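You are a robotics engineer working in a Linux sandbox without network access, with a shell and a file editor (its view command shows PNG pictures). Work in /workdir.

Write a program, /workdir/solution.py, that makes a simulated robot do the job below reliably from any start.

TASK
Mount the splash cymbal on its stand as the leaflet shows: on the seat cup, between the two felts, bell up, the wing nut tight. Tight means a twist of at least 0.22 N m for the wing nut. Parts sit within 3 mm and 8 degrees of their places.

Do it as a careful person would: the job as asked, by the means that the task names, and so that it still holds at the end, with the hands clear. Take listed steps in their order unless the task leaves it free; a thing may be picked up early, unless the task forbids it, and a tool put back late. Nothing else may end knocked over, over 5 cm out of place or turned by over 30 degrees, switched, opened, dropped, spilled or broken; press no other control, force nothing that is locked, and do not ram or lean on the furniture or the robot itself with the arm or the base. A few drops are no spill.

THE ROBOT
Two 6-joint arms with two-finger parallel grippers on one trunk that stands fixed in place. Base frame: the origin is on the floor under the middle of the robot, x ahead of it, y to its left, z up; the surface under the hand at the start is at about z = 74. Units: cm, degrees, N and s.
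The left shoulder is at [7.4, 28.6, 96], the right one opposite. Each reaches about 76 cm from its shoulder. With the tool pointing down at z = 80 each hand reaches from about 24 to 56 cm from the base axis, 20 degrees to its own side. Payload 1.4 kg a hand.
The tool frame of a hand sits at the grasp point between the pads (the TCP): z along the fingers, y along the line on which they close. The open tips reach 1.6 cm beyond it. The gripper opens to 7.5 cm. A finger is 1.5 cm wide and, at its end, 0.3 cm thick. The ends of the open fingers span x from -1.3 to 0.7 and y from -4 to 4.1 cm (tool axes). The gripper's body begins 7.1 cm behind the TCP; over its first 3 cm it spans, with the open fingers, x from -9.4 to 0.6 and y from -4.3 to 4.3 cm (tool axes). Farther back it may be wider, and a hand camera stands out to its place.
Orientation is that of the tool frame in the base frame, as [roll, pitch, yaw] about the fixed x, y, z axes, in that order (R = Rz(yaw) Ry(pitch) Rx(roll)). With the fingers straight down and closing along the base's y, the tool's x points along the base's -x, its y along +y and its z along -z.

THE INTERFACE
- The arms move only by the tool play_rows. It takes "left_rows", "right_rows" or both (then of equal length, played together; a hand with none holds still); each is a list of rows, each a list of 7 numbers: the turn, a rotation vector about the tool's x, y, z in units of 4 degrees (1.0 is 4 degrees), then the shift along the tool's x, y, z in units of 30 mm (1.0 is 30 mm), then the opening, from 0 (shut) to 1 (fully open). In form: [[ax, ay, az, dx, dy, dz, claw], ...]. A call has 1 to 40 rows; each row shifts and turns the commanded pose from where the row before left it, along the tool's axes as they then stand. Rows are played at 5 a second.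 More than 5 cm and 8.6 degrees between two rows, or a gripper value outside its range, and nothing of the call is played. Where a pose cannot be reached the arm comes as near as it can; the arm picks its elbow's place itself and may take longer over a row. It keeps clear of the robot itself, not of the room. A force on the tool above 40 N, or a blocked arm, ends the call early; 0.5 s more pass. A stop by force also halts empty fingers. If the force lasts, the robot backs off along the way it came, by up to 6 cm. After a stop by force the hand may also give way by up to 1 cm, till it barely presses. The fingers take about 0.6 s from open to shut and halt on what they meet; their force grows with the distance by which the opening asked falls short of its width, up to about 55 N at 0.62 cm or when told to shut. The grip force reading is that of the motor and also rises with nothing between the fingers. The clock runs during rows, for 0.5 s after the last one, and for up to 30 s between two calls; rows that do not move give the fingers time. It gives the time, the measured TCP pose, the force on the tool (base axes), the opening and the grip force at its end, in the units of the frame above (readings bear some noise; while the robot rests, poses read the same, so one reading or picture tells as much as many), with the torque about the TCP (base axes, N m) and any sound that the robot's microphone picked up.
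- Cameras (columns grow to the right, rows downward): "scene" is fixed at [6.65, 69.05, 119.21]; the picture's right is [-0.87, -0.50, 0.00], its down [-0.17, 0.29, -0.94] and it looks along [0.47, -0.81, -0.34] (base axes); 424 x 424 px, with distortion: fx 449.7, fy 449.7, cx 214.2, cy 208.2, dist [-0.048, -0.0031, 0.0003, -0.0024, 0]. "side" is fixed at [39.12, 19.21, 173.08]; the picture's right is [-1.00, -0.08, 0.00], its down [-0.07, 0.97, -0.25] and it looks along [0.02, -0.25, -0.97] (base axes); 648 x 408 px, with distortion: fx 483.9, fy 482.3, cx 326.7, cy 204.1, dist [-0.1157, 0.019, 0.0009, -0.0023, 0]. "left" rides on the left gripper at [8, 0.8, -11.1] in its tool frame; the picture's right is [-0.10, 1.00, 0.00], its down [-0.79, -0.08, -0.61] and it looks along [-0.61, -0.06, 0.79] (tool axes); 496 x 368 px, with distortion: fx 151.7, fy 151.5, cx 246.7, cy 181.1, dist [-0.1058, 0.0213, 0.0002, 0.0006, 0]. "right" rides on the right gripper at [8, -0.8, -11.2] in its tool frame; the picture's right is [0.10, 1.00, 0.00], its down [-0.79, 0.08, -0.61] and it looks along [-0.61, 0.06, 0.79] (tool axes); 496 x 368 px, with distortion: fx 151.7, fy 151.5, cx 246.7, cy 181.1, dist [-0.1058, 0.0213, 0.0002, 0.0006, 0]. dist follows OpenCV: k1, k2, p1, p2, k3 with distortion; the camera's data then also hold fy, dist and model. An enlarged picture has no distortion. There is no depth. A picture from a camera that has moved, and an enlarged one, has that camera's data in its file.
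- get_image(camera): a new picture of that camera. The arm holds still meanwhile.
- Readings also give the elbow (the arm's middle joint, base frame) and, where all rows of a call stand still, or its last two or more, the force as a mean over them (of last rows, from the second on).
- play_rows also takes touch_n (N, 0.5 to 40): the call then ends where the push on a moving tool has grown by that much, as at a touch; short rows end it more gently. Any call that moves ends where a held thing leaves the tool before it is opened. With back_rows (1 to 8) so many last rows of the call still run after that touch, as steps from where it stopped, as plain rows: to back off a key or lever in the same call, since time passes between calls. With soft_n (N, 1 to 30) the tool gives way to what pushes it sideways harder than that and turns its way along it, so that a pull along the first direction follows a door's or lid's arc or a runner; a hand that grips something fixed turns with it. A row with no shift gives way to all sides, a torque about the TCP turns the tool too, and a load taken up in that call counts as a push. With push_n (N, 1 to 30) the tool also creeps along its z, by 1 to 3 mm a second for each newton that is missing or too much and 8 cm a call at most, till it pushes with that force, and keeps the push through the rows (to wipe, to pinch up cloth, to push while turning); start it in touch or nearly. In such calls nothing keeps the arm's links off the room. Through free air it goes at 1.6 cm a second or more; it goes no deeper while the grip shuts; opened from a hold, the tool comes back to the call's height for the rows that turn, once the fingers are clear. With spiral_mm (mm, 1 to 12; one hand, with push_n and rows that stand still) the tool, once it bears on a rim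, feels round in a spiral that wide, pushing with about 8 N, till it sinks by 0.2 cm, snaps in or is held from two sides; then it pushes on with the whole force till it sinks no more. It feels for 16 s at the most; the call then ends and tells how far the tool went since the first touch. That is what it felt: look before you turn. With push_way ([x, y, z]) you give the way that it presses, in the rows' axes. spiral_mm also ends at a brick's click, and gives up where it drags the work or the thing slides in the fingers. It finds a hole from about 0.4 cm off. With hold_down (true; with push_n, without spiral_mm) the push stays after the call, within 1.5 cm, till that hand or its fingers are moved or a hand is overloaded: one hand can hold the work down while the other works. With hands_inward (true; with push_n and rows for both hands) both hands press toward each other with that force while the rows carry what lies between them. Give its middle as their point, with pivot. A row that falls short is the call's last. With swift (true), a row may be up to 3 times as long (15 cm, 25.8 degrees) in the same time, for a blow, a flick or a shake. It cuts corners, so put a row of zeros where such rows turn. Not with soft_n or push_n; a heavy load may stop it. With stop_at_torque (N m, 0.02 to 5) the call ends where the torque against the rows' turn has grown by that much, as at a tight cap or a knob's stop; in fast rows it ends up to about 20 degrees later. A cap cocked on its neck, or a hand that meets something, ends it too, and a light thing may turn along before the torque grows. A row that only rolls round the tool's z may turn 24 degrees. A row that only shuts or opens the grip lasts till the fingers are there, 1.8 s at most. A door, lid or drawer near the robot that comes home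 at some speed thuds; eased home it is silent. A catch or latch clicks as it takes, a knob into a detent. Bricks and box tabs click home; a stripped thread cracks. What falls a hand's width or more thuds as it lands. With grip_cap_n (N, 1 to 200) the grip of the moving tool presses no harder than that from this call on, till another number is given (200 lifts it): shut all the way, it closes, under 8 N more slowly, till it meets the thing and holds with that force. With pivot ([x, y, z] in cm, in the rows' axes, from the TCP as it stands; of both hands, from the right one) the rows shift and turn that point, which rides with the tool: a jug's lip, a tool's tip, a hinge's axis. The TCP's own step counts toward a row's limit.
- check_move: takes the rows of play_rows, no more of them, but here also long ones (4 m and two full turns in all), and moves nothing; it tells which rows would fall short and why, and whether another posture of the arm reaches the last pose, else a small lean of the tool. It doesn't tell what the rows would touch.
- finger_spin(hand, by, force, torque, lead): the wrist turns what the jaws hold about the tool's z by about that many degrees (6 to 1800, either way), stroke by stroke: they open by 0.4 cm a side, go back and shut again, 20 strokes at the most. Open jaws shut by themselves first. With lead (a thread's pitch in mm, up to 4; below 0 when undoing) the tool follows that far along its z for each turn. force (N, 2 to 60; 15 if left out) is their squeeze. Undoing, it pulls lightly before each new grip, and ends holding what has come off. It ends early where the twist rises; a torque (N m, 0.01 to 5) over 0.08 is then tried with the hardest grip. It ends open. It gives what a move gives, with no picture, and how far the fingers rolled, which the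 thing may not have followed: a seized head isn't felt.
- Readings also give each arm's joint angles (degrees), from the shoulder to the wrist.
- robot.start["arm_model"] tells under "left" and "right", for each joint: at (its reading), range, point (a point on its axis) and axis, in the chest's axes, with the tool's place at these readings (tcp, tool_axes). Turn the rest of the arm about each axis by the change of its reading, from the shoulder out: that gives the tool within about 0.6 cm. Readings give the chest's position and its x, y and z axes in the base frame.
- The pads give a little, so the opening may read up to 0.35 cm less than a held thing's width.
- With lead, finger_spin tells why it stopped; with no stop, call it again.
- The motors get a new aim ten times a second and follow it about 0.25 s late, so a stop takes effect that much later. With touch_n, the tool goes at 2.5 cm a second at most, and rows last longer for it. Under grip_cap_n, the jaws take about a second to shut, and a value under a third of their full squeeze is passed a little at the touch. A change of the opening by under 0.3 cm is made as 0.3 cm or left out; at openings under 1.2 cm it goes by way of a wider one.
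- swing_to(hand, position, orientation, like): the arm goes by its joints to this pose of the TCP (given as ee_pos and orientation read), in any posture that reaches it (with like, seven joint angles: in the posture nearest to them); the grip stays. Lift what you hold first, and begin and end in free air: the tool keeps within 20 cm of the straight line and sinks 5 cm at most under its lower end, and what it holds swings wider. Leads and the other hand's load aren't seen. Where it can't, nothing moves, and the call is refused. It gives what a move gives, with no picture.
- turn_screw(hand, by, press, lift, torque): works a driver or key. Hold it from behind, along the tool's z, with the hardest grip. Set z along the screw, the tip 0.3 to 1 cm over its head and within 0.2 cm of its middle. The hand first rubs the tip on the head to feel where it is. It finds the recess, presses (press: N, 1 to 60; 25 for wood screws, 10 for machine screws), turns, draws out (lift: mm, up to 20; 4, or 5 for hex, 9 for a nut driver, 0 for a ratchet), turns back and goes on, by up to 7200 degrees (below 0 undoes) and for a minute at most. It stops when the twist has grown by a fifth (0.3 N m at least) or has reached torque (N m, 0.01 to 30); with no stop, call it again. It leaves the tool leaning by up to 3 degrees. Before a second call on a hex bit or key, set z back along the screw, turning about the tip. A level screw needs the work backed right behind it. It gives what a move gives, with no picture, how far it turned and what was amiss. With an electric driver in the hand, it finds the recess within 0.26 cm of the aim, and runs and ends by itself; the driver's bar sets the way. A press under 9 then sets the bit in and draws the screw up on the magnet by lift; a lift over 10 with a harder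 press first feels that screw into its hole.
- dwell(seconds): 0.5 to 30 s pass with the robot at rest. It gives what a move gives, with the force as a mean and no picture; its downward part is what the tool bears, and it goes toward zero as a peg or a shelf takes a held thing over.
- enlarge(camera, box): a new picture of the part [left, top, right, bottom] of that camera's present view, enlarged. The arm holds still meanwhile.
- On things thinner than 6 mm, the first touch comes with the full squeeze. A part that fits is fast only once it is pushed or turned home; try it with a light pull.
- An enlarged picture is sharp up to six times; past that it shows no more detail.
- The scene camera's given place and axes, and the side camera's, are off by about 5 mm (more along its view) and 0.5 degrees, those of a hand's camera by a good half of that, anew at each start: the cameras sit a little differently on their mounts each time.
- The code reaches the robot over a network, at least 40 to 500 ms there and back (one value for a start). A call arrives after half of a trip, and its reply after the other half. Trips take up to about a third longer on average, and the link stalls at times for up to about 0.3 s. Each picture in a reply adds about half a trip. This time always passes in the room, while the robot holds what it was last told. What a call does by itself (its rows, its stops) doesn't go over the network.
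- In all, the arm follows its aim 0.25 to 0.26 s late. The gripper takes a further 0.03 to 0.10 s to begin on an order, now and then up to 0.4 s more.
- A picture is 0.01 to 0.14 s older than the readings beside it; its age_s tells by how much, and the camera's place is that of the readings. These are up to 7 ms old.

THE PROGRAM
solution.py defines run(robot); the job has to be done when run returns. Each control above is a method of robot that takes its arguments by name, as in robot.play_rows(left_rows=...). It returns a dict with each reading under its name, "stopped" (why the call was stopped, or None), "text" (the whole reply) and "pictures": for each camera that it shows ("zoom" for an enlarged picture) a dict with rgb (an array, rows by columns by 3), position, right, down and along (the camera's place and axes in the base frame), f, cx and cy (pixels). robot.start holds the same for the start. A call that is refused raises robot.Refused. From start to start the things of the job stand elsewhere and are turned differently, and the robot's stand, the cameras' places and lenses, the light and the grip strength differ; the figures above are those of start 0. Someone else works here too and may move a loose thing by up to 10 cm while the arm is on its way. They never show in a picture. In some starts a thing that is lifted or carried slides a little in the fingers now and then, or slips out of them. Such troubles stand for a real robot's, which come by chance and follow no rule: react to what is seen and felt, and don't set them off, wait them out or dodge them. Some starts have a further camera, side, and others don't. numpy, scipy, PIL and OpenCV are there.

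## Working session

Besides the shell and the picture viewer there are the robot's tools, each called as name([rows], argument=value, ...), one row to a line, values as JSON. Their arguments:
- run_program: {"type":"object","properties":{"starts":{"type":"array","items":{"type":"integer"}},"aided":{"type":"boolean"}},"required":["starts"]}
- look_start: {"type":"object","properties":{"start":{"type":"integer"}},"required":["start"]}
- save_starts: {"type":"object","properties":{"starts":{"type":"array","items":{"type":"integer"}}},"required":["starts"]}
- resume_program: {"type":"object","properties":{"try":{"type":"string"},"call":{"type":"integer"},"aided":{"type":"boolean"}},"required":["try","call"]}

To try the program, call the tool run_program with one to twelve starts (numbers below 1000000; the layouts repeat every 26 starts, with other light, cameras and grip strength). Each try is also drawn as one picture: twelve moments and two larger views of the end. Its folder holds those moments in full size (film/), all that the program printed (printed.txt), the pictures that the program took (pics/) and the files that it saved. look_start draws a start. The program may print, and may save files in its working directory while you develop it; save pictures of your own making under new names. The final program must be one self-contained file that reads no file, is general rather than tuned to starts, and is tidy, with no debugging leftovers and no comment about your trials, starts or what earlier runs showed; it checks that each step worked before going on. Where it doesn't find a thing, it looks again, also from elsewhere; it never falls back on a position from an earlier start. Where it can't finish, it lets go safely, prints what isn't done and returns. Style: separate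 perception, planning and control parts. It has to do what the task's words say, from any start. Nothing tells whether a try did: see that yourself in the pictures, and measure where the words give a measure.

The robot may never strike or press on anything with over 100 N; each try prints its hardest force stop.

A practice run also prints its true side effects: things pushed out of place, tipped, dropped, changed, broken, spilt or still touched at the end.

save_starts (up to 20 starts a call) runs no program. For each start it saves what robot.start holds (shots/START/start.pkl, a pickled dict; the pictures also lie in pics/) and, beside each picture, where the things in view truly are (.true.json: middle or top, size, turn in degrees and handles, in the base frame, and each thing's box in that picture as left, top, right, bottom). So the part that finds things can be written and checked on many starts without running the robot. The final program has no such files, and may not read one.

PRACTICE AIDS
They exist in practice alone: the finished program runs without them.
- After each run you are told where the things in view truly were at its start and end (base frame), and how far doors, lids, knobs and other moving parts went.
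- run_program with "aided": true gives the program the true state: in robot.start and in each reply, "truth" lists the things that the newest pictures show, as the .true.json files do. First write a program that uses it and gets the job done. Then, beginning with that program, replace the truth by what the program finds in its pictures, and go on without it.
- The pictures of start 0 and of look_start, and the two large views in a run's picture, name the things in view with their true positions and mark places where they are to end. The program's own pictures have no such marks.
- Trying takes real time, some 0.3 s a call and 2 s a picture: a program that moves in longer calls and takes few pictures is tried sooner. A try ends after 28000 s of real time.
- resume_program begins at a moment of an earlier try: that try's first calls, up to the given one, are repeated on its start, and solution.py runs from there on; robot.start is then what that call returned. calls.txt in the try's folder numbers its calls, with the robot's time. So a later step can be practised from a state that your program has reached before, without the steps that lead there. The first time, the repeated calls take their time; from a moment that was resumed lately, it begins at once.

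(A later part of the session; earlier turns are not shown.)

```bash
cd /workdir && cut -c1-200 runs/087_start253/log.txt
```

```text
#480 cand false ag 0.43 cr 0.00 chance 0.36 search 0.17 ratio 0.36 [37.97 -2.97 90.02] t90 [0.46 0.81]
#481 cand false ag 0.47 cr 0.99 chance 0.32 search 0.13 ratio 0.27 [43.38  2.76 77.63] t1 [0.11 0.14]
#482 cand TRUE ag 0.33 cr 1.00 chance 0.19 search 0.15 ratio 0.45 [ 51.83 -11.52  75.62] t89 [0.13 0.23]
#483 cand false ag 0.22 cr 0.00 chance 0.15 search 0.14 ratio 0.30 [35.77  4.24 89.23] t90 [0.32 0.61]
#484 cand false ag 0.35 cr 1.00 chance 0.22 search 0.16 ratio 0.32 [46.75  1.   89.14] t126 [0.24 0.43]
#484 cand false ag 0.53 cr 0.00 chance 0.26 search 0.20 ratio 0.40 [37.55 -2.33 90.94] t87 [0.45 0.67]
#484 cand false ag 0.67 cr 0.55 chance 0.40 search 0.22 ratio 0.42 [41.56  2.02 78.44] t140 [0.08 0.15]
#484 cand near ag 0.55 cr 1.00 chance 0.26 search 0.18 ratio 0.54 [ 52.23 -11.2   75.32] t120 [0.12 0.17]
#484 cand false ag 0.30 cr 0.00 chance 0.14 search 0.20 ratio 0.42 [36.09  4.9  89.52] t70 [0.32 0.59]
#484 cand false ag 0.44 cr 0.00 chance 0.26 search 0.19 ratio 0.38 [46.93  0.14 88.98] t121 [0.38 0.6 ]
#484 find wing nut r False 0.44 [0.2  0.37] [43.62  2.69 77.13] t91 y-149 | truth [50.6, -9.9, 75.8] y114.0 t90
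#486 cand false ag 0.59 cr 0.00 chance 0.52 search 0.19 ratio 0.08 [37.73  4.89 89.48] t125 [0.32 0.69]
#487 cand false ag 0.37 cr 1.00 chance 0.26 search 0.14 ratio 0.19 [43.71  1.11 77.33] t90 [0.06 0.09]
#488 cand false ag 0.21 cr 1.00 chance 0.11 search 0.11 ratio 0.31 [46.81  4.3  89.57] t1 [0.14 0.23]
#489 cand false ag 0.11 cr 0.00 chance 0.03 search 0.12 ratio 0.39 [35.31 -2.78 89.22] t125 [0.3  0.59]
#489 cand false ag 0.78 cr 0.00 chance 0.66 search 0.26 ratio 0.15 [38.4   4.24 88.05] t119 [0.33 0.67]
#489 cand false ag 0.48 cr 1.00 chance 0.26 search 0.16 ratio 0.36 [41.97  3.75 77.97] t76 [0.06 0.08]
#489 cand false ag 0.40 cr 0.00 chance 0.12 search 0.16 ratio 0.40 [44.71  5.68 89.62] t58 [0.28 0.52]
#489 cand false ag 0.29 cr 1.00 chance 0.02 search 0.17 ratio 0.44 [35.34 -1.95 89.94] t97 [0.16 0.31]
#489 find wing nut l False 0.29 [0.16 0.32] [43.62  2.69 77.13] t91 y-149 | truth [50.6, -9.9, 75.8] y114.0 t90
#493 cand false ag 0.15 cr 0.00 chance 0.03 search 0.14 ratio 0.32 [36.19 -2.77 89.17] t125 [0.31 0.65]
#494 cand false ag 0.36 cr 0.61 chance 0.23 search 0.18 ratio 0.45 [42.86  1.81 78.3 ] t90 [0.03 0.04]
#494 cand false ag 0.34 cr 0.00 chance 0.06 search 0.19 ratio 0.42 [35.67 -2.83 90.  ] t64 [0.3  0.61]
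#494 cand false ag 0.46 cr 0.93 chance 0.12 search 0.18 ratio 0.40 [43.06  2.9  79.26] t103 [0.04 0.04]
#494 find wing nut l False 0.46 [0.01 0.01] [43.62  2.69 77.13] t91 y-149 | truth [50.6, -9.9, 75.8] y114.0 t90
#498 cand false ag 0.56 cr 0.00 chance 0.42 search 0.18 ratio 0.37 [36.51 -0.87 90.06] t91 [0.4  0.73]
#499 cand false ag 0.53 cr 0.37 chance 0.21 search 0.22 ratio 0.92 [42.41  2.95 78.77] t1 [0.07 0.07]
#500 cand false ag 0.40 cr 1.00 chance 0.15 search 0.16 ratio 0.47 [39.84 18.54 75.79] t125 [0.3  0.24]
#501 cand false ag 0.16 cr 0.00 chance 0.07 search 0.11 ratio 0.27 [36.19  5.82 89.18] t90 [0.34 0.62]
#502 cand TRUE ag 0.53 cr 1.00 chance 0.23 search 0.22 ratio 0.57 [ 50.06 -10.81  75.77] t126 [0.03 0.03]
#502 cand false ag 0.67 cr 0.00 chance 0.39 search 0.23 ratio 0.52 [36.59 -1.61 89.92] t92 [0.4 0.7]
#502 cand false ag 0.68 cr 0.53 chance 0.15 search 0.28 ratio 0.61 [43.36  3.23 78.07] t99 [0.09 0.08]
#502 cand false ag 0.33 cr 0.00 chance 0.13 search 0.13 ratio 0.41 [38.93 17.71 77.44] t17 [0.32 0.44]
#502 cand false ag 0.33 cr 0.00 chance 0.07 search 0.20 ratio 0.42 [36.83  6.36 89.78] t72 [0.34 0.57]
#502 cand near ag 0.56 cr 1.00 chance 0.26 search 0.20 ratio 0.41 [ 49.54 -11.48  76.36] t56 [0.07 0.05]
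#502 find wing nut r True 0.56 [0.14 0.26] [ 50.06 -10.81  75.77] t126 y96 | truth [50.6, -9.9, 75.8] y114.0 t90
#506 cand false ag 0.64 cr 0.00 chance 0.58 search 0.23 ratio 0.28 [37.01  5.97 89.91] t90 [0.31 0.67]
#507 cand TRUE ag 0.77 cr 0.88 chance 0.24 search 0.29 ratio 0.76 [ 51.62 -10.84  75.79] t90 [0.09 0.08]
#507 find wing nut l True 0.77 [0.06 0.02] [ 51.62 -10.84  75.79] t90 y119 | truth [50.6, -9.9, 75.8] y114.0 t90
#511 cand false ag 0.60 cr 0.00 chance 0.36 search 0.22 ratio 0.50 [37.97 -3.53 89.76] t91 [0.42 0.76]
#512 cand TRUE ag 0.82 cr 1.00 chance 0.20 search 0.31 ratio 0.85 [ 51.39 -10.24  75.79] t89 [0.11 0.1 ]
#512 find wing nut r True 0.82 [0.06 0.1 ] [ 51.39 -10.24  75.79] t89 y114 | truth [50.6, -9.9, 75.8] y114.0 t90
#516 cand false ag 0.61 cr 0.00 chance 0.56 search 0.23 ratio 0.28 [36.45  5.05 89.93] t90 [0.31 0.69]
#517 cand false ag 0.32 cr 0.92 chance 0.10 search 0.12 ratio 0.47 [39.17 20.5  76.06] t0 [0.11 0.01]
#518 cand TRUE ag 0.52 cr 0.88 chance 0.34 search 0.19 ratio 0.44 [50.63 -9.6  75.84] t90 [0.05 0.07]
#518 cand false ag 0.56 cr 0.00 chance 0.53 search 0.22 ratio 0.28 [37.22  4.36 89.49] t84 [0.33 0.7 ]
#518 cand false ag 0.40 cr 0.89 chance 0.14 search 0.14 ratio 0.38 [39.29 20.37 77.04] t43 [0.15 0.24]
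#518 cand false ag 0.72 cr 1.00 chance 0.19 search 0.24 ratio 0.66 [49.8  -7.61 76.69] t59 [0.1  0.12]
#518 find wing nut l True 0.72 [0.11 0.12] [49.8  -7.61 76.69] t59 y-125 | truth [50.6, -9.9, 75.8] y114.0 t90
#522 cand false ag 0.46 cr 0.00 chance 0.45 search 0.20 ratio 0.40 [36.81 -2.44 89.9 ] t91 [0.38 0.74]
#523 cand false ag 0.31 cr 1.00 chance 0.14 search 0.13 ratio 0.45 [50.02 -7.53 75.81] t90 [0.05 0.05]
#524 cand false ag 0.37 cr 0.81 chance 0.16 search 0.13 ratio 0.37 [40.3  18.59 76.07] t0 [0.33 0.37]
#525 cand false ag 0.18 cr 0.00 chance 0.10 search 0.13 ratio 0.32 [35.46  4.39 89.23] t90 [0.31 0.57]
#525 cand false ag 0.55 cr 0.00 chance 0.32 search 0.20 ratio 0.44 [38.25 -1.03 89.79] t24 [0.32 0.55]
#525 cand false ag 0.53 cr 1.00 chance 0.09 search 0.19 ratio 0.54 [50.25 -7.4  76.26] t137 [0.16 0.24]
#525 cand false ag 0.34 cr 1.00 chance 0.16 search 0.14 ratio 0.37 [38.95 16.78 75.82] t96 [0.05 0.05]
#525 cand false ag 0.38 cr 0.00 chance 0.09 search 0.21 ratio 0.41 [35.71  5.17 89.44] t72 [0.3  0.52]
#525 find wing nut r False 0.38 [0.2  0.36] [49.8  -7.61 76.69] t59 y-125 | truth [50.6, -9.9, 75.8] y114.0 t90
```

```bash
cd /workdir; ls; ls src dev; wc -l src/*.py; cat dev/build.py
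```

```text
dev
pics
runs
shots
solution.py
src
start0
dev:
__pycache__
ba.py
ba2.py
ba22.pkl
build.py
core.py
core2.py
cymreach.py
dbg.py
dims.py
ed.py
err.py
err2.py
err3.py
fing.py
holdreach.py
kin.py
lib.py
lib2.py
mont.py
ov.py
reach.py
reg0.py
res.sh
shapes.py
solution_074.py
src_028
src_029
src_032
src_039
src_047
src_052
src_055
src_070
src_073
src_074
src_078
src_085
src_old
swreach.py
t.py
t_base.py
t_body.py
t_body2.py
t_col.py
t_cy.py
t_drift.py
t_fl.py
t_flip.py
t_fr.py
t_fr2.py
t_hit.py
t_miss.py
t_miss2.py
t_nutmap.py
t_peg.py
t_plan.py
t_right.py
t_scoop.py
t_scoop2.py
t_shift.py
t_sink.py
t_sp.py
t_spots.py
t_spots2.py
t_swivel.py
t_trunk.py
t_trunk2.py
vis.py
x_base.py
x_bell.py
x_body.py
x_cand.py
x_cap.py
x_cdrop.py
x_cfg.py
x_cup.py
x_cym.py
x_cym2.py
x_cymview.py
x_drop.py
x_felt.py
x_find.py
x_last.py
x_motion.py
x_nut.py
x_nutup.py
x_off.py
x_phase.py
x_rec.py
x_res.py
x_right.py
x_rub.py
x_short.py
x_state.py
x_top.py
x_trunk.py
x_turn.py
x_turn2.py
x_views.py

src:
a_geometry.py
b_shapes.py
c_fitting.py
d_scene.py
e_planning.py
f_arm.py
g_job.py
  107 src/a_geometry.py
  271 src/b_shapes.py
  172 src/c_fitting.py
  347 src/d_scene.py
  396 src/e_planning.py
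  250 src/f_arm.py
  382 src/g_job.py
 1925 total
import sys,glob
src=''.join(open(f).read() for f in sorted(glob.glob('/workdir/src/*.py')))
open('/workdir/dev/core2.py','w').write(src)
for extra in sys.argv[1:]: src+='\n'+open(f'/workdir/dev/{extra}.py').read()
open('/workdir/solution.py','w').write(src.rstrip()+'\n')
compile(src,'solution.py','exec')
```

```bash
cd /workdir; cat src/g_job.py
```

```text
# ======================================================================================
# Control: the job
# ======================================================================================

class Job:
    ATTEMPTS = 12
    ASKEW = 10  # degrees by which the grip may be out of square with the wings
    TIGHT = 0.4  # N m beyond the joints' friction, well over the 0.22 N m asked for
    LIGHT, FIRM = 3.0, 14.0  # N on the nut; the firm push keeps the loose stand from turning along
    SURVEYS = [(30, 18, 99, -10, 18), (34, 22, 103, -15, 28), (26, 24, 101, -20, 12)]  # left hand; azimuth, lean

    def __init__(self, robot):
        self.arms = [Arm(robot, "right"), Arm(robot, "left")]
        self.scene = Scene(self.arms)
        self.planner = Planner(self.scene)
        self.surveyed = self.tight = False
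        self.twists = []  # readings while the nut runs free
        self.strained = 0  # degrees turned against nearly the full twist

    def do(self):
        self.persevere(self.survey)
        for part in self.scene.parts[:-1]:
            self.persevere(self.mount, part)
        self.persevere(self.fasten, self.scene.parts[-1])

    def leave(self):
        """Take the hands away; a part for which no good place is found is set down on what lies below it."""
        try:
            self.persevere(self.withdraw)
        finally:
            for arm in self.arms:
                if arm.load:
                    arm.touch_down()
                    self.back_off(arm, arm.load)

    def persevere(self, step, *arguments):
        for attempt in range(self.ATTEMPTS):
            self.planner.scatter = 0.7 * max(attempt - 2, 0)
            try:
                self.let_go()
                return step(*arguments)
            except Setback as setback:
                print(f"Setback: {setback}.")
        raise Impasse("too many setbacks")

    def withdraw(self):
        for arm in self.inner_first() if self.surveyed else ():
            self.go(arm, self.planner.rest(arm))

    def undone(self):
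        steps = [f"the {part.kind.name} is not mounted" for part in self.scene.parts if not part.mounted]
        return steps + ["the wing nut is not tight"] * (not self.tight)

    # Getting about and finding things

    def go(self, arm, pose):
        for q in self.planner.route(arm, pose):
            arm.travel(q)

    def inner_first(self):
        return sorted(self.arms, key=lambda arm: arm.sign * (arm.pose.p - self.scene.board.pose.p)[1])

    def make_way(self, arm, place):
        """Send the other arm to its post, or to rest if this one is to work on its side."""
        other = self.scene.other(arm)
        self.go(other, self.planner.rest(other) if self.planner.across(arm, place) else self.planner.post(other))

    def survey(self):
        scene = self.scene
        for x, y, z, azimuth, lean in self.SURVEYS:
            for arm in self.inner_first():
                arm.travel(arm.joints_for([Pose([x, y * arm.sign, z], leaning(azimuth * arm.sign, lean))])[0][0])
            views = {arm: wide_view(arm) for arm in self.arms}
            for arm, view in views.items():
                if not arm.calibrated:
                    calibrate_camera(arm, view)
            if all(arm.calibrated for arm in self.arms) and scene.find_board(list(views.values())):
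                break
        else:
            raise Setback("the board was not found")
        self.surveyed = True
        for part in sorted([scene.stand, *scene.parts], key=lambda part: "brass dark red edge".index(part.kind.look)):
            for arm in self.arms[::-1] if part.kind is CYMBAL else self.arms:
                if scene.find(part, arm, views[arm]):
                    break
        felts = [part for part in scene.parts if part.kind is FELT]
        if all(felt.known for felt in felts):
            nearer_first = sorted((felt.pose for felt in felts), key=lambda pose: length(pose.p - scene.board.pose.p))
            for felt, pose in zip(felts, nearer_first):
                felt.pose = pose
                scene.note(felt)

    def seek(self, part):
        """Look from one place after another for a part that is not known; on the rod first."""
        scene = self.scene
        if part.handled and not part.known:
            for arm in self.inner_first():
                self.go(arm, self.planner.post(arm))
            scene.find_on_rod(part, self.arms)
            self.check_stand()
            for arm in self.arms:
                if not part.known:
                    scene.find(part, arm, scene.look(arm))
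        for arm, pose in () if part.known else self.planner.viewpoints(part):
            self.go(arm, pose)
            if scene.find(part, arm, scene.look(arm)):
                break
        if not part.known:
            raise Setback(f"the {part.kind.name} was not found")

    def check_stand(self):
        if not self.scene.stand.known:
            raise Setback("the stand is not where it was")

    # Taking and putting down

    def fetch(self, part):
        """Take a part and lift it; gives the arm that holds it."""
        options = self.planner.takings(part)
        if not options and (part.kind is CYMBAL or self.scene.under_cymbal(part)):
            (self.drag if part.kind is CYMBAL else self.uncover)(part)
            options = self.planner.takings(part)
        kind, part.known = part.kind, bool(options)
        arm, pose = self.planner.cheapest(options, f"the {kind.name} cannot be gripped")
        offset = part.pose.inv() @ pose
        self.make_way(arm, part.hold)
        arm.grip(part.grip.opening)
        self.go(arm, way_in(part, pose)[0])
        wide = self.scene.look(arm)
        self.check_stand()
        if not self.scene.confirm(part, arm, wide):
            self.scene.find(part, arm, wide)
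            raise Setback(f"the {kind.name} is not where it was")
        pose = part.pose @ offset
        for waypoint in way_in(part, pose)[1:]:
            arm.settle(waypoint, 0.15)
        if not arm.take(part):
            self.back_off(arm, part)
            raise Setback(f"the grip missed the {kind.name}")
        arm.move(arm.pose.shifted((4 + max(BOARD_Z - part.points()[:, 2].min(), 0)) * UP))
        return arm

    def drag(self, part):
        """Slide a cymbal that lies flat to where its rim juts out."""
        if part.pose.tilt() > 15:
            return
        arm, poses = self.planner.dragging(part)
        self.make_way(arm, part.hold)
        arm.grip(BELL_WIDTH)
        self.go(arm, poses[0].shifted(4 * UP))
        self.scene.look(arm)
        arm.settle(poses[0].shifted(1.2 * UP), 0.15)
        arm.trace([pose.shifted(-0.8 * UP) for pose in poses[:1] * 2 + poses], free=False)
        arm.move(poses[-1].shifted(4 * UP), free=False)
        part.known = False
        self.seek(part)

    def uncover(self, part):
        """Take the cymbal off to get at a part that lies under it, and put it back."""
        covers = [other for other in self.scene.parts[2:] if other.mounted]
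        for other in *covers[::-1], part:
            self.persevere(self.set_aside, other)
        for other in covers:
            self.persevere(self.mount, other)

    def set_aside(self, part):
        self.seek(self.scene.stand)
        self.seek(part)
        self.put_down(self.fetch(part))

    def back_off(self, arm, part):
        """Open the fingers and take them off the part."""
        if arm.load:
            arm.unload()
        arm.grip(part.grip.opening)
        for waypoint in way_out(part, arm.pose):
            arm.move(waypoint)

    def put_down(self, arm):
        """Stand the held part on a free spot."""
        part = arm.load
        options = self.planner.setting_down(arm, part, arm.pose, part.pose)
        pose, = self.planner.cheapest(options, f"the {part.kind.name} cannot be put down")
        self.make_way(arm, self.planner.free_spot(part))
        self.go(arm, pose.shifted(4 * UP))
        self.scene.look(arm)
        arm.settle(pose.shifted(UP), 0.15)
        arm.move(pose.shifted(-0.15 * UP), free=False)
        part.origin = part.middle
        self.back_off(arm, part)
        arm.move(arm.pose.shifted(4 * UP))
        self.scene.find(part, arm, self.scene.look(arm))

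    def let_go(self):
        """Free both hands after a setback."""
        for arm in self.arms:
            part = arm.load
            if part and (part.mounted or not part.known):
                arm.relax()
                self.back_off(arm, part)
            elif part:
                lift = self.scene.on_rod(ROD_TOP + 1.5)[2] - part.hole[2]
                if lift > 0 and length((part.hole - self.scene.stand.pose.p)[:2]) < 2:
                    arm.move(arm.pose.shifted(lift * UP), free=False)
                self.put_down(arm)

    # Putting a part on the rod

    def mount(self, part):
        """Put a part on the rod; one that lies awkwardly is first stood up in the open."""
        for _ in range(4):
            self.seek(self.scene.stand)
            self.seek(part)
            if part.mounted:
                return
            arm = self.fetch(part)
            if part.grip.depth:
                self.thread(arm, part)
                self.back_off(arm, part)
                return self.check_seat(part, self.arms)
            self.put_down(arm)
        raise Setback(f"the {part.kind.name} does not stay upright")

    def holding(self, arm, height):
        """The pose that holds the load with its hole at a height over the rod's top."""
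        return offering(arm.load, arm.pose, arm.load.pose, self.scene.on_rod(ROD_TOP + height))

    def measure(self, arm):
        """Where the hole of the load is, from the rod's top."""
        part = arm.load
        seen = self.scene.gauge(part, self.arms) >= GLIMPSED
        self.check_stand()
        if not seen:
            raise Setback(f"the {part.kind.name} is not seen in the fingers")
        return part.hole - self.scene.on_rod(ROD_TOP)

    def thread(self, arm, part):
        """Bring the held part over the rod and down on it."""
        other = self.scene.other(arm)
        self.go(arm, self.planner.threading(arm, part, arm.pose, part.pose)[0])
        self.go(other, self.planner.post(other))
        self.measure(arm)
        for _ in range(6):
            self.go(arm, self.planner.threading(arm, part, arm.pose, part.pose)[0])
            if self.centre(arm) and self.lower(arm) and (part.kind is not NUT or self.engage(arm)):
                part.mounted = True
                return
            arm.move(self.holding(arm, 1.5), free=False)
        raise Setback(f"the {part.kind.name} does not go on the rod")

    def centre(self, arm):
        """Bring the load's hole just over the rod, coming from above; tells whether it got there."""
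        for tolerance in 0.15, 0.15, 0.18, 0.22:
            arm.settle(self.holding(arm, 1.2), 0.08)
            arm.move(self.holding(arm, 0.5))
            if length(self.measure(arm)[:2]) < tolerance and arm.load.pose.tilt() < 3 + arm.load.grip.dip:
                return True
        return False

    def lower(self, arm):
        """Let the load down the rod in steps; tells whether it got all the way."""
        depth = arm.load.grip.depth
        if not all(self.sink(arm, height) for height in np.linspace(0.1, -depth, int(depth / 0.7) + 2)):
            return False
        miss = self.measure(arm)
        return length(miss[:2]) < 0.32 + 0.1 * depth and miss[2] < 0.7 - depth

    def sink(self, arm, height):
        """Let the load down to a height; where it catches, it is rubbed to and fro till it drops in."""
        goal, slant = self.holding(arm, height), bearing(arm.load.pose.R[:, 2])
        arm.move(goal, free=False)
        for angle in 0, 90, 45, 135, 20, 110:
            if arm.pose.p[2] - goal.p[2] < 0.5:
                break
            sweep = np.outer(0.85 * np.sin(np.linspace(0, 2 * np.pi, 17)[1:]), yawed(slant + angle)[:, 0])
            arm.trace([goal.shifted(aside) for aside in sweep], free=False)
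        return arm.pose.p[2] - goal.p[2] < 0.5

    def check_seat(self, part, arms):
        self.scene.find_on_rod(part, arms)
        self.check_stand()
        if not part.mounted:
            raise Setback(f"the {part.kind.name} is not on its seat")

    # Screwing the nut on

    def fasten(self, nut):
        self.mount(nut)
        self.scene.note(self.scene.stand)
        self.strained = 0
        arm, lean, middle, half = self.planner.strokes(nut)
        other = self.scene.other(arm)
        self.go(other, self.planner.rest(other))
        arm.grip(arm.OPENING)
        self.go(arm, astride(nut, middle, lean).shifted(2.5 * UP))
        self.check_seat(nut, [arm])
        arm.move(astride(nut, middle, lean))
        for _ in range(40):
            if self.stroke(arm, nut, lean, middle, half):
                break
        else:
            raise Setback("the wing nut does not get tight")
        self.swing(arm, nut, middle, lean)
        self.back_off(arm, nut)
        self.check_seat(nut, [arm])
        if nut.pose.p[2] > self.scene.on_rod(nut.seat + 0.3)[2]:
            raise Setback("the wing nut sticks before it meets the felt")
        self.tight = True

    def engage(self, arm):
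        """Turn the held nut onto the thread; tells whether it then resists a light pull."""
        middle, half = self.planner.swivel(arm, [arm.pose, *way_out(arm.load, arm.pose)], arm.load.pose.p)
        self.screw(arm, min(half - middle, 110))
        height = arm.pose.p[2]
        arm.move(arm.pose.shifted(0.9 * UP), free=False)
        caught = arm.pose.p[2] - height < 0.5
        arm.relax()
        return caught

    @staticmethod
    def swing(arm, nut, azimuth, lean):
        """Take the open hand round the nut."""
        now = bearing(arm.pose.R[:, 2])
        arm.trace([astride(nut, now + s * (azimuth - now), lean) for s in arm.easing(abs(azimuth - now) / 8)])

    def stroke(self, arm, nut, lean, middle, half):
        """Swing back, grip the nut by its hub or its wing tips and turn it on; tells whether it is tight.

        A stroke keeps to the middle of the swivel unless it would then be too short to drive the wings.
        """
        low, high = middle - half, middle + half
        self.swing(arm, nut, high - (high - bearing(nut.pose.R[:, 0])) % 90, lean)
        self.check_seat(nut, [arm])
        start = min(high + self.ASKEW - (high + self.ASKEW - bearing(nut.pose.R[:, 0])) % 90, high)
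        end = np.clip(start - 65, low, middle - 45)
        arm.settle(astride(nut, start, lean), 0.15, 2)
        arm.grip(0)
        width, tight = arm.width, False
        if min(abs(width - 2 * radius) for radius in (HUB_RADIUS, NUT.radius)) < 0.4:
            arm.load = nut
            tight = self.screw(arm, start - end, spare=end - low)
            if width - arm.width > 0.4:  # jaws that snap shut across the wings turn the nut back
                raise Setback("the fingers slipped off the wings")
            arm.unload()
        arm.grip(arm.OPENING)
        return tight

    def screw(self, arm, angle, spare=0):
        """Turn the held nut clockwise by an angle, and by a spare one if it resists; tells whether it has got tight.

        The hand pushes down on it, and sideways against any creep of the loose stand.
        """
        nut, stand = arm.load, self.scene.stand
        start, point = arm.pose, nut.hold
        pull = np.clip(30 * (stand.origin - stand.middle), -3, 3) * nut.mounted
        idle = np.median(self.twists + [0.05] * 3)
        near = nut.pose.p[2] < self.scene.on_rod(nut.seat + 0.3)[2]
        turned = push = twist = resists = 0
        while turned < (limit := angle + spare * resists) and twist < self.TIGHT and self.strained < 30:
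            stride = 5 if self.strained else np.clip((self.TIGHT - twist) / 0.025, 5, 15)
            step = min(stride, limit - turned) if push else 0
            pushes = np.linspace(push, self.FIRM if near or resists else max(push, self.LIGHT), 4)[1:]
            angles = np.linspace(turned, turned + step, 4)[1:]
            arm.press([start.turned(yawed(-a), point) for a in angles], point, pull - np.outer(pushes, UP))
            turned, push, twist = turned + step, pushes[-1], arm.reading("torque")[2] - idle
            resists = resists or twist > 0.12
            if step and not near:
                self.twists.append(twist + idle)
            self.strained += step * (near and twist > 0.75 * self.TIGHT)
        arm.relax()
        return twist >= self.TIGHT or self.strained >= 30


def run(robot):
    job = Job(robot)
    for step in job.do, job.leave:
        try:
            step()
        except Exception as trouble:  # whatever ends the job, the hands still have to let go
            print(f"Stopped: {trouble}.")
    print("Not done: " + ", ".join(job.undone()) + "." if job.undone() else "The cymbal is mounted.")
```

```bash
cd /workdir; cat src/d_scene.py
```

```text
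# ======================================================================================
# Perception: the scene
# ======================================================================================

GLIMPSED, SEEN, SURE = 0.35, 0.5, 0.65  # levels of agreement between an outline and the picture


def wide_view(arm):
    return View(arm.robot.get_image(camera=arm.side)["pictures"][arm.side], arm.hand, arm.mount)


def enlarged_view(arm, wide, middle, half_width):
    half = wide.size * np.clip(half_width / wide.size[0], 1 / 12, 1 / 2)
    middle = np.clip(middle, half, wide.size - half)
    box = [float(v) for v in (*(middle - half), *(middle + half))]
    return View(arm.robot.enlarge(camera=arm.side, box=box)["pictures"]["zoom"], arm.hand, arm.mount)


def close_view(arm, wide, point, radius):
    """An enlarged picture of a ball round a point."""
    rim = wide.project(point + circle(radius, 0, 4) @ wide.pose.R.T)
    middle = wide.project(point)
    return enlarged_view(arm, wide, middle, (abs(rim - middle).max(0) * wide.size[0] / wide.size).max())


def calibrate_camera(arm, wide):
    """Find where the hand's camera truly sits, from the outline of the open fingers."""
    view = enlarged_view(arm, wide, wide.project(arm.pose.out([-1, 0, 0])), wide.size[0] / 8)
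    camera, fingers = Thing([], arm.mount), Thing(finger_wires(arm.OPENING))
    view.carrier, view.mount = camera, Pose()
    sigma = spread(0.25, 0.3)
    search(camera, sigma, [Trace(view, fingers)])
    traces, _ = refine({camera: (arm.mount, sigma)}, lambda: [Trace(view, fingers)], (6, 3, 2))
    if agreement(traces) >= SEEN:
        arm.mount = wide.mount = camera.pose
        arm.calibrated = True


def plan_view(view, plane, xs, ys, cover):
    """A picture laid out on a plane: the cells' places, their colours, which are seen."""
    cells = plane.out(np.stack(np.meshgrid(xs, ys, [0], indexing="ij"), -1)[:, :, 0])
    return cells, view.sample(view.project(cells)), view.shows(cells, cover)


def blobs(image, size):
    """High where an image has a round bright patch, low along lines."""
    a, b, c = (-gaussian_filter(image, size, order) * size ** 2 for order in ((2, 0), (1, 1), (0, 2)))
    return (a + c) / 2 - np.hypot((a - c) / 2, b)


def board_in(view):
    """Roughly where a view puts the grey board."""
    cells, colours, seen = plan_view(view, Pose(BOARD_Z * UP), np.arange(15, 80), np.arange(-60, 61), [view.carrier])
    grey = -log_colour(colours) @ LOOKS["grey"]
    grey = np.clip(grey - np.median(grey[seen]) - 0.15, -0.15, 0.15) * seen
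    offsets = np.stack(np.mgrid[-32:33, -32:33], -1)
    fits = []
    for yaw in range(-90, 90, 4):
        beyond = (abs(offsets @ yawed(yaw)[:2, :2]) - BOARD_HALF).max(-1)
        template = (beyond < 4) * np.where(beyond < 0, 1.0, -1.0)
        score = cv2.filter2D(grey, -1, template, borderType=cv2.BORDER_CONSTANT)
        fits.append((score.max(), yaw, score.argmax()))
    _, yaw, cell = max(fits)
    return Pose(cells.reshape(-1, 3)[cell], yawed(yaw))


def turned_round(kind, tilt, roll):
    """Axes with a tilt and a roll, at azimuths all round."""
    R = Rotation.from_euler("XZ", [tilt, roll], degrees=True).as_matrix()
    count = 9 if kind is NUT and tilt % 180 == 0 else int(17.5 * np.sin(np.radians(tilt))) + 1
    return [yawed(yaw) @ R for yaw in np.linspace(0, 360 if tilt % 180 else 180, count, endpoint=False)]


def resting_axes(kind):
    return [turned_round(kind, tilt, roll) for tilt, roll in kind.rests]


def leaning_axes(kind):
    tilts, rolls = range(20, 100 if kind is FELT else 180, 20), range(0, 180, 30 if kind is NUT else 180)
    return [[R for tilt, roll in product(tilts, rolls) for R in turned_round(kind, tilt, roll)]]


def along_sight(eye, x, z):
    """Where the lines of sight through some points meet a level."""
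    return eye + (x - eye) * (z - eye[2]) / (x[..., 2:] - eye[2])


class Scene:
    """What is known of the things; the board is the reference for every other pose."""

    def __init__(self, arms):
        self.arms = arms
        self.board, self.stand = Thing(BOARD), Part(STAND)
        self.parts = [Part(kind, seat) for kind, seat in STACK]
        self.cymbal, self.peg = self.parts[2], Thing(PEG)

    def bodies(self):
        return [part for part in (self.stand, *self.parts) if part.known]

    def obstacles(self, apart):
        """Points on all things but one."""
        return np.vstack([thing.points() for thing in (self.peg, *self.bodies()) if thing is not apart])

    def cover(self, thing):
        others = self.bodies() + [arm.hand for arm in self.arms] + [self.peg] * (thing is not self.cymbal)
        return [other for other in others if other is not thing]

    def other(self, arm):
        return self.arms[arm is self.arms[0]]

    def landmarks(self):
        return [self.board, self.stand] if self.stand.known else [self.board]

    def on_rod(self, height):
        return self.stand.pose.p + height * UP

    def beyond_board(self, x):
        return (abs(self.board.pose.into(x)[..., :2]) - BOARD_HALF).max(-1)

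    def ground(self, x):
        """The height of what lies below some points: table, board, the stand's foot or the mounted cymbal."""
        level = BOARD_Z - BOARD_THICKNESS * (self.beyond_board(x) > 0.4)
        for part, (radii, heights), there in ((self.stand, FOOT_TOP, self.stand.known),
                                              (self.cymbal, CYMBAL_TOP, self.cymbal.mounted)):
            r, z = length((x - part.pose.p)[..., :2]), part.pose.p[2]
            level = np.where(there & (r < radii[-1]) & (x[..., 2] > z), z + np.interp(r, radii, heights), level)
        return level

    def under_cymbal(self, part):
        offset = part.middle - self.cymbal.pose.p
        return self.cymbal.mounted and offset[2] < 0 and length(offset[:2]) < CYMBAL.radius + 5

    def traces(self, views, things):
        return [Trace(view, thing, self.cover(thing)) for view in views for thing in things]

    def find_board(self, views):
        """Place the board, and both hands against it, from a wide view of each hand."""
        priors = {arm.hand: (arm.pose, arm.bias.sigma()) for arm in self.arms}
        apparent = [board_in(view) for view in views]
        self.board.pose = apparent[0]
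        for view, pose in zip(views, apparent):
            view.carrier.pose = self.board.pose @ pose.inv() @ view.carrier.pose
            for sigma in spread(1.5, 2.0), spread(0.7, 1.0), spread(0.3, 0.4):
                search(view.carrier, sigma, self.traces([view], [self.board]))
        priors[self.board] = (self.board.pose, spread([8, 8, 0], [0, 0, 20]))
        traces, _ = refine(priors, lambda: self.traces(views, [self.board]), (5, 5, 3, 3, 2))
        found = all(agreement([t for t in traces if t.view is view]) >= SEEN for view in views)
        for arm in self.arms:
            seen, arm.hand.pose = arm.pose, priors[arm.hand][0]
            if found:
                arm.observe(seen, np.diag(spread(0.1, 0.15) ** 2))
        return found

    def look(self, arm):
        """A wide picture, with the hand's pose corrected by the board and the stand."""
        wide = wide_view(arm)
        guess, stand, doubt = arm.pose, self.stand.pose, np.hypot(arm.bias.sigma(), spread(0.1, 0.15))
        for sigma in doubt, 2.5 * doubt:
            search(arm.hand, sigma, self.traces([wide], self.landmarks()))
            priors = {arm.hand: (guess, 2 * sigma), self.stand: (stand, spread([0.08, 0.08, 0], 0))}
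            traces, covariance = refine(priors, lambda: self.traces([wide], self.landmarks()))
            seen, arm.hand.pose = arm.pose, guess
            if agreement(traces, self.board) >= SEEN:
                break
            self.stand.pose = stand
        else:
            return wide
        arm.observe(seen, covariance[:6, :6])
        in_sight = sum(len(trace.x) for trace in traces if trace.thing is self.stand) > 40
        if in_sight and agreement(traces, self.stand) < SEEN / 2:
            self.stand.known = False
        self.restack()
        return wide

    def restack(self):
        for part in self.parts:
            if part.mounted:
                part.pose = Pose(self.on_rod(part.pose.p[2] - BOARD_Z), part.pose.R)

    def locate(self, part, views, sigma):
        """Refine a part's pose; gives the share of its outline that the pictures bear out."""
        guess = part.pose
        search(part, sigma, self.traces(views, [part]))
        search(part, sigma / 3, self.traces(views, [part]), 200)
        traces, _ = refine({part: (guess, 2 * sigma)}, lambda: self.traces(views, [part]))
        return agreement(traces)

    def best_of(self, part, views, groups, sigma):
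        """Put a part at the best of some guesses, the first group being the likeliest; gives its agreement."""
        fine = []
        for poses in groups:
            rough = []
            for part.pose in poses:
                rough.append((search(part, sigma, self.traces(views, [part]), 100 + 600 // len(poses)), part.pose))
            handicap = 0.05 if fine else 0
            for _, part.pose in sorted(rough, key=lambda fit: -fit[0])[:min(2 + len(poses) // 25, 8)]:
                fine.append((self.locate(part, views, sigma / 2) - handicap, part.pose))
        score, part.pose = max(fine, key=lambda fit: fit[0])
        return score

    def spots(self, part, view, floor):
        """Places over a floor where something of the part's colour and size stands out, each with a score."""
        kind, eye, cell = part.kind, view.pose.p, part.kind.radius / 7
        plane = self.board.pose.shifted((floor - BOARD_Z + (5.5 if kind is CYMBAL else 1.7)) * UP)
        xs, ys = np.arange(max(-26, 19 - plane.p[0]), LEAFLET_GAP, cell), np.arange(-44, 44, cell)
        cells, colours, seen = plan_view(view, plane, xs, ys, self.cover(part))
        behind, tones = along_sight(eye, cells, floor), log_colour(colours)
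        seen &= view.shows(behind, [other for other in self.parts if other.known and not other.mounted])
        seen &= self.ground(cells) > floor - 1
        on_board = self.beyond_board(behind) < 0
        if not seen.any():
            return []
        if kind.look in LOOKS:
            board, table = (np.median(tones[seen & region if (seen & region).any() else seen], axis=0)
                            for region in (on_board, ~on_board))
            cue = (np.where(on_board[..., None], board, table) - tones) @ LOOKS[kind.look]
        else:
            cue = 2 * length(tones - gaussian_filter(tones, (2, 2, 0)))
            cue -= np.maximum(*(percentile_filter(cue, 60, size) for size in ((45, 1), (1, 45))))  # the board's edges
            radius = length((along_sight(eye, cells, BOARD_Z + 0.7) - self.stand.pose.p)[..., :2])
            cue[abs(radius - STAND.radius) < 1.2] *= 0.3  # the rim of the stand's foot
        score = blobs(np.maximum(cue, 0) * binary_erosion(seen, iterations=3), 4.5) * np.where(on_board, 1, 0.7)
        peaks = (score == maximum_filter(score, 13)) & (score > 0.025)
        return list(zip(score[peaks], cells[peaks]))

    def likely_spots(self, part, view):
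        floors = [BOARD_Z] + [self.cymbal.pose.p[2]] * int(self.cymbal.mounted)
        ranked = sorted((spot for floor in floors for spot in self.spots(part, view, floor)), key=lambda spot: -spot[0])
        spots = [spot for _, spot in ranked[:4]]
        if part.origin is not None and view.shows(part.origin[None], self.cover(part))[0]:
            spots.insert(1, along_sight(view.pose.p, part.origin, part.origin[2] + 0.7))
        return spots

    def lying_at(self, part, R, eye, spot, raised=0.0):
        """The pose with given axes in which a part is seen at a spot and touches the ground."""
        if part.kind is STAND:
            return Pose(along_sight(eye, spot, BOARD_Z + 0.8) - 0.8 * UP)
        places = along_sight(eye, spot, spot[2] + np.arange(2.5, -6, -0.07)[:, None]) - R[:, 2] * min(
            part.kind.height / 2, 1.0)
        points = places[:, None] + Thing(part.solids, Pose(R=R)).points()
        return Pose(places[((points[..., 2] - self.ground(points)).min(1) < raised + 0.04).argmax()], R)

    def orient(self, cymbal, view):
        """Turn the cymbal's pose over if its hole then fits better; tells whether the hole was seen."""
        poses = cymbal.pose, cymbal.pose @ OVERTURNED
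        holes = [Thing(CYMBAL_HOLE, pose) for pose in poses]
        fits = [search(hole, spread(0.15, 0), [Trace(view, hole, self.cover(cymbal))], 100) for hole in holes]
        cymbal.pose = poses[np.argmax(fits)]
        return max(fits) > 0.27

    def credit(self, part, view):
        """How far a fit is believed: less where other things hide much of it, not at all if its colour is wrong."""
        trace = Trace(view, part, self.cover(part))
        if not len(trace.x) or length(trace.tint() - part.kind.tint) > 0.38:
            return 0.0
        return min(len(trace.x) / len(Trace(view, part).x) / 0.7, 1)

    def find(self, part, arm, wide):
        """Look for a part in a wide view and check the likely spots in enlarged ones.

        The poses in which it rests on level ground are tried first, then those in which it may lean on something.
        """
        kind, eye = part.kind, wide.pose.p
        slack = 0.2 + 0.15 * kind.radius
        part.known, part.mounted, best = False, False, (0, part.pose)
        spots, views = self.likely_spots(part, wide), {}
        rounds = [(resting_axes(kind), 0, spread([slack, slack, 0.03], [1, 1, 7]), SEEN)]
        if kind is CYMBAL:
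            rounds.insert(0, ([[np.eye(3)]], PEG_HEIGHT, *rounds[0][2:]))
        if kind is not STAND and self.stand.known:
            rounds.append((leaning_axes(kind), 0, spread(slack, 8), SURE))
        for (groups, raised, sigma, enough), (i, spot) in product(rounds, enumerate(spots)):
            if i not in views:
                views[i] = close_view(arm, wide, spot, 1.5 * kind.radius + 1.5)
            poses = [[self.lying_at(part, R, eye, spot, raised) for R in group] for group in groups]
            lead = self.best_of(part, [views[i]], poses, sigma) * self.credit(part, views[i]) - enough
            if lead > best[0] and (kind is not CYMBAL or raised or self.orient(part, views[i])):
                best = lead, part.pose
            if best[0] > 0.15:
                break
        part.known, part.pose = best[0] > 0, best[1]
        if part.known:
            self.note(part)
        return part.known

    def note(self, part):
        """Draw what follows from where a part was found."""
        part.origin = part.middle
        if part.kind is CYMBAL and not part.handled and part.pose.p[2] > BOARD_Z + PEG_HEIGHT - 1:
            self.peg.pose = Pose([*part.pose.p[:2], BOARD_Z])
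        if part.kind is STAND:
            part.pose = Pose([*part.pose.p[:2], BOARD_Z])
            self.restack()

    def find_on_rod(self, part, arms):
        """Look for a part that was let go on the rod, and note whether it lies on its seat."""
        R = yawed(bearing(part.pose.R[:, 0]))
        if part.kind is NUT:
            place = self.on_rod(np.clip(part.pose.p[2] - BOARD_Z, part.seat, ROD_TOP))
            groups = [[Pose(place, yawed(yaw) @ R) for yaw in yaws] for yaws in ([0], range(20, 180, 20))]
        else:
            heights = np.arange(part.seat, ROD_TOP - part.kind.hole, 0.4)
            groups = [[Pose(self.on_rod(height), R) for height in some] for some in (heights[:1], heights[1:])]
        part.pose, part.mounted = groups[0][0], False
        part.known = self.gauge(part, arms, groups) >= SEEN
        miss = part.pose.p - self.on_rod(ROD_TOP if part.kind is NUT else part.seat)
        leeway = 2 if part.kind is NUT else 1  # a nut on its thread must never be lifted
        part.mounted = part.known and max(length(miss[:2]) / 0.6, miss[2] / 0.3, part.pose.tilt() / 8) < leeway

    def confirm(self, part, arm, wide):
        """Check from close by that a part is still where it was, and refine its pose."""
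        view = close_view(arm, wide, part.middle, part.kind.radius + 2)
        level = part.pose.tilt() < 4 and abs(part.pose.p[2] - BOARD_Z) < 0.3
        sigma = spread([0.3, 0.3, 0.03], [1, 1, 5]) if level else spread(0.3, [2, 2, 5])
        part.known = self.locate(part, [view], sigma) >= SEEN
        return part.known

    def gauge(self, part, arms, groups=None):
        """Measure a part against the rod with the cameras of some hands; gives its agreement."""
        wides = [self.look(arm) for arm in arms]
        top = self.on_rod(ROD_TOP - 1)
        balls = [(part.middle, 9), (top, 2.5)] if part.kind is CYMBAL else [((part.middle + top) / 2, 3.4)]
        closes = [close_view(arm, wide, *ball) for arm, wide in zip(arms, wides) for ball in balls]
        priors = {arm.hand: (arm.pose, spread(0.15, 0.25)) for arm in arms}
        priors[self.stand] = (self.stand.pose, spread([0.05, 0.05, 0], 0))
        groups = groups or [[part.pose]]
        for arm in arms:
            own = [view for view in closes if view.carrier is arm.hand]
            search(arm.hand, spread(0.06, 0.05), self.traces(own, [self.stand]))
        fits = []
        for sigma in spread(0.12, 2), spread(0.35, 6), spread(0.6, 12):
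            fits.append((self.best_of(part, closes, groups, sigma) - 0.05 * len(fits), part.pose))
            if fits[-1][0] >= SEEN:
                break
        _, part.pose = max(fits, key=lambda fit: fit[0])
        priors[part] = (part.pose, spread(0.2, 3))
        traces, covariance = refine(
            priors, lambda: self.traces(wides, self.landmarks()) + self.traces(closes, [self.stand, part]))
        if agreement(traces, part) < GLIMPSED:
            part.pose = groups[0][0]
        gap = self.stand.pose.p - part.pose.p
        for i, arm in enumerate(arms):
            arm.observe(arm.pose, covariance[6 * i:6 * i + 6, 6 * i:6 * i + 6])
        self.stand.pose = Pose([*(part.pose.p + gap)[:2], BOARD_Z])
        self.restack()
        return agreement(traces, part)
```

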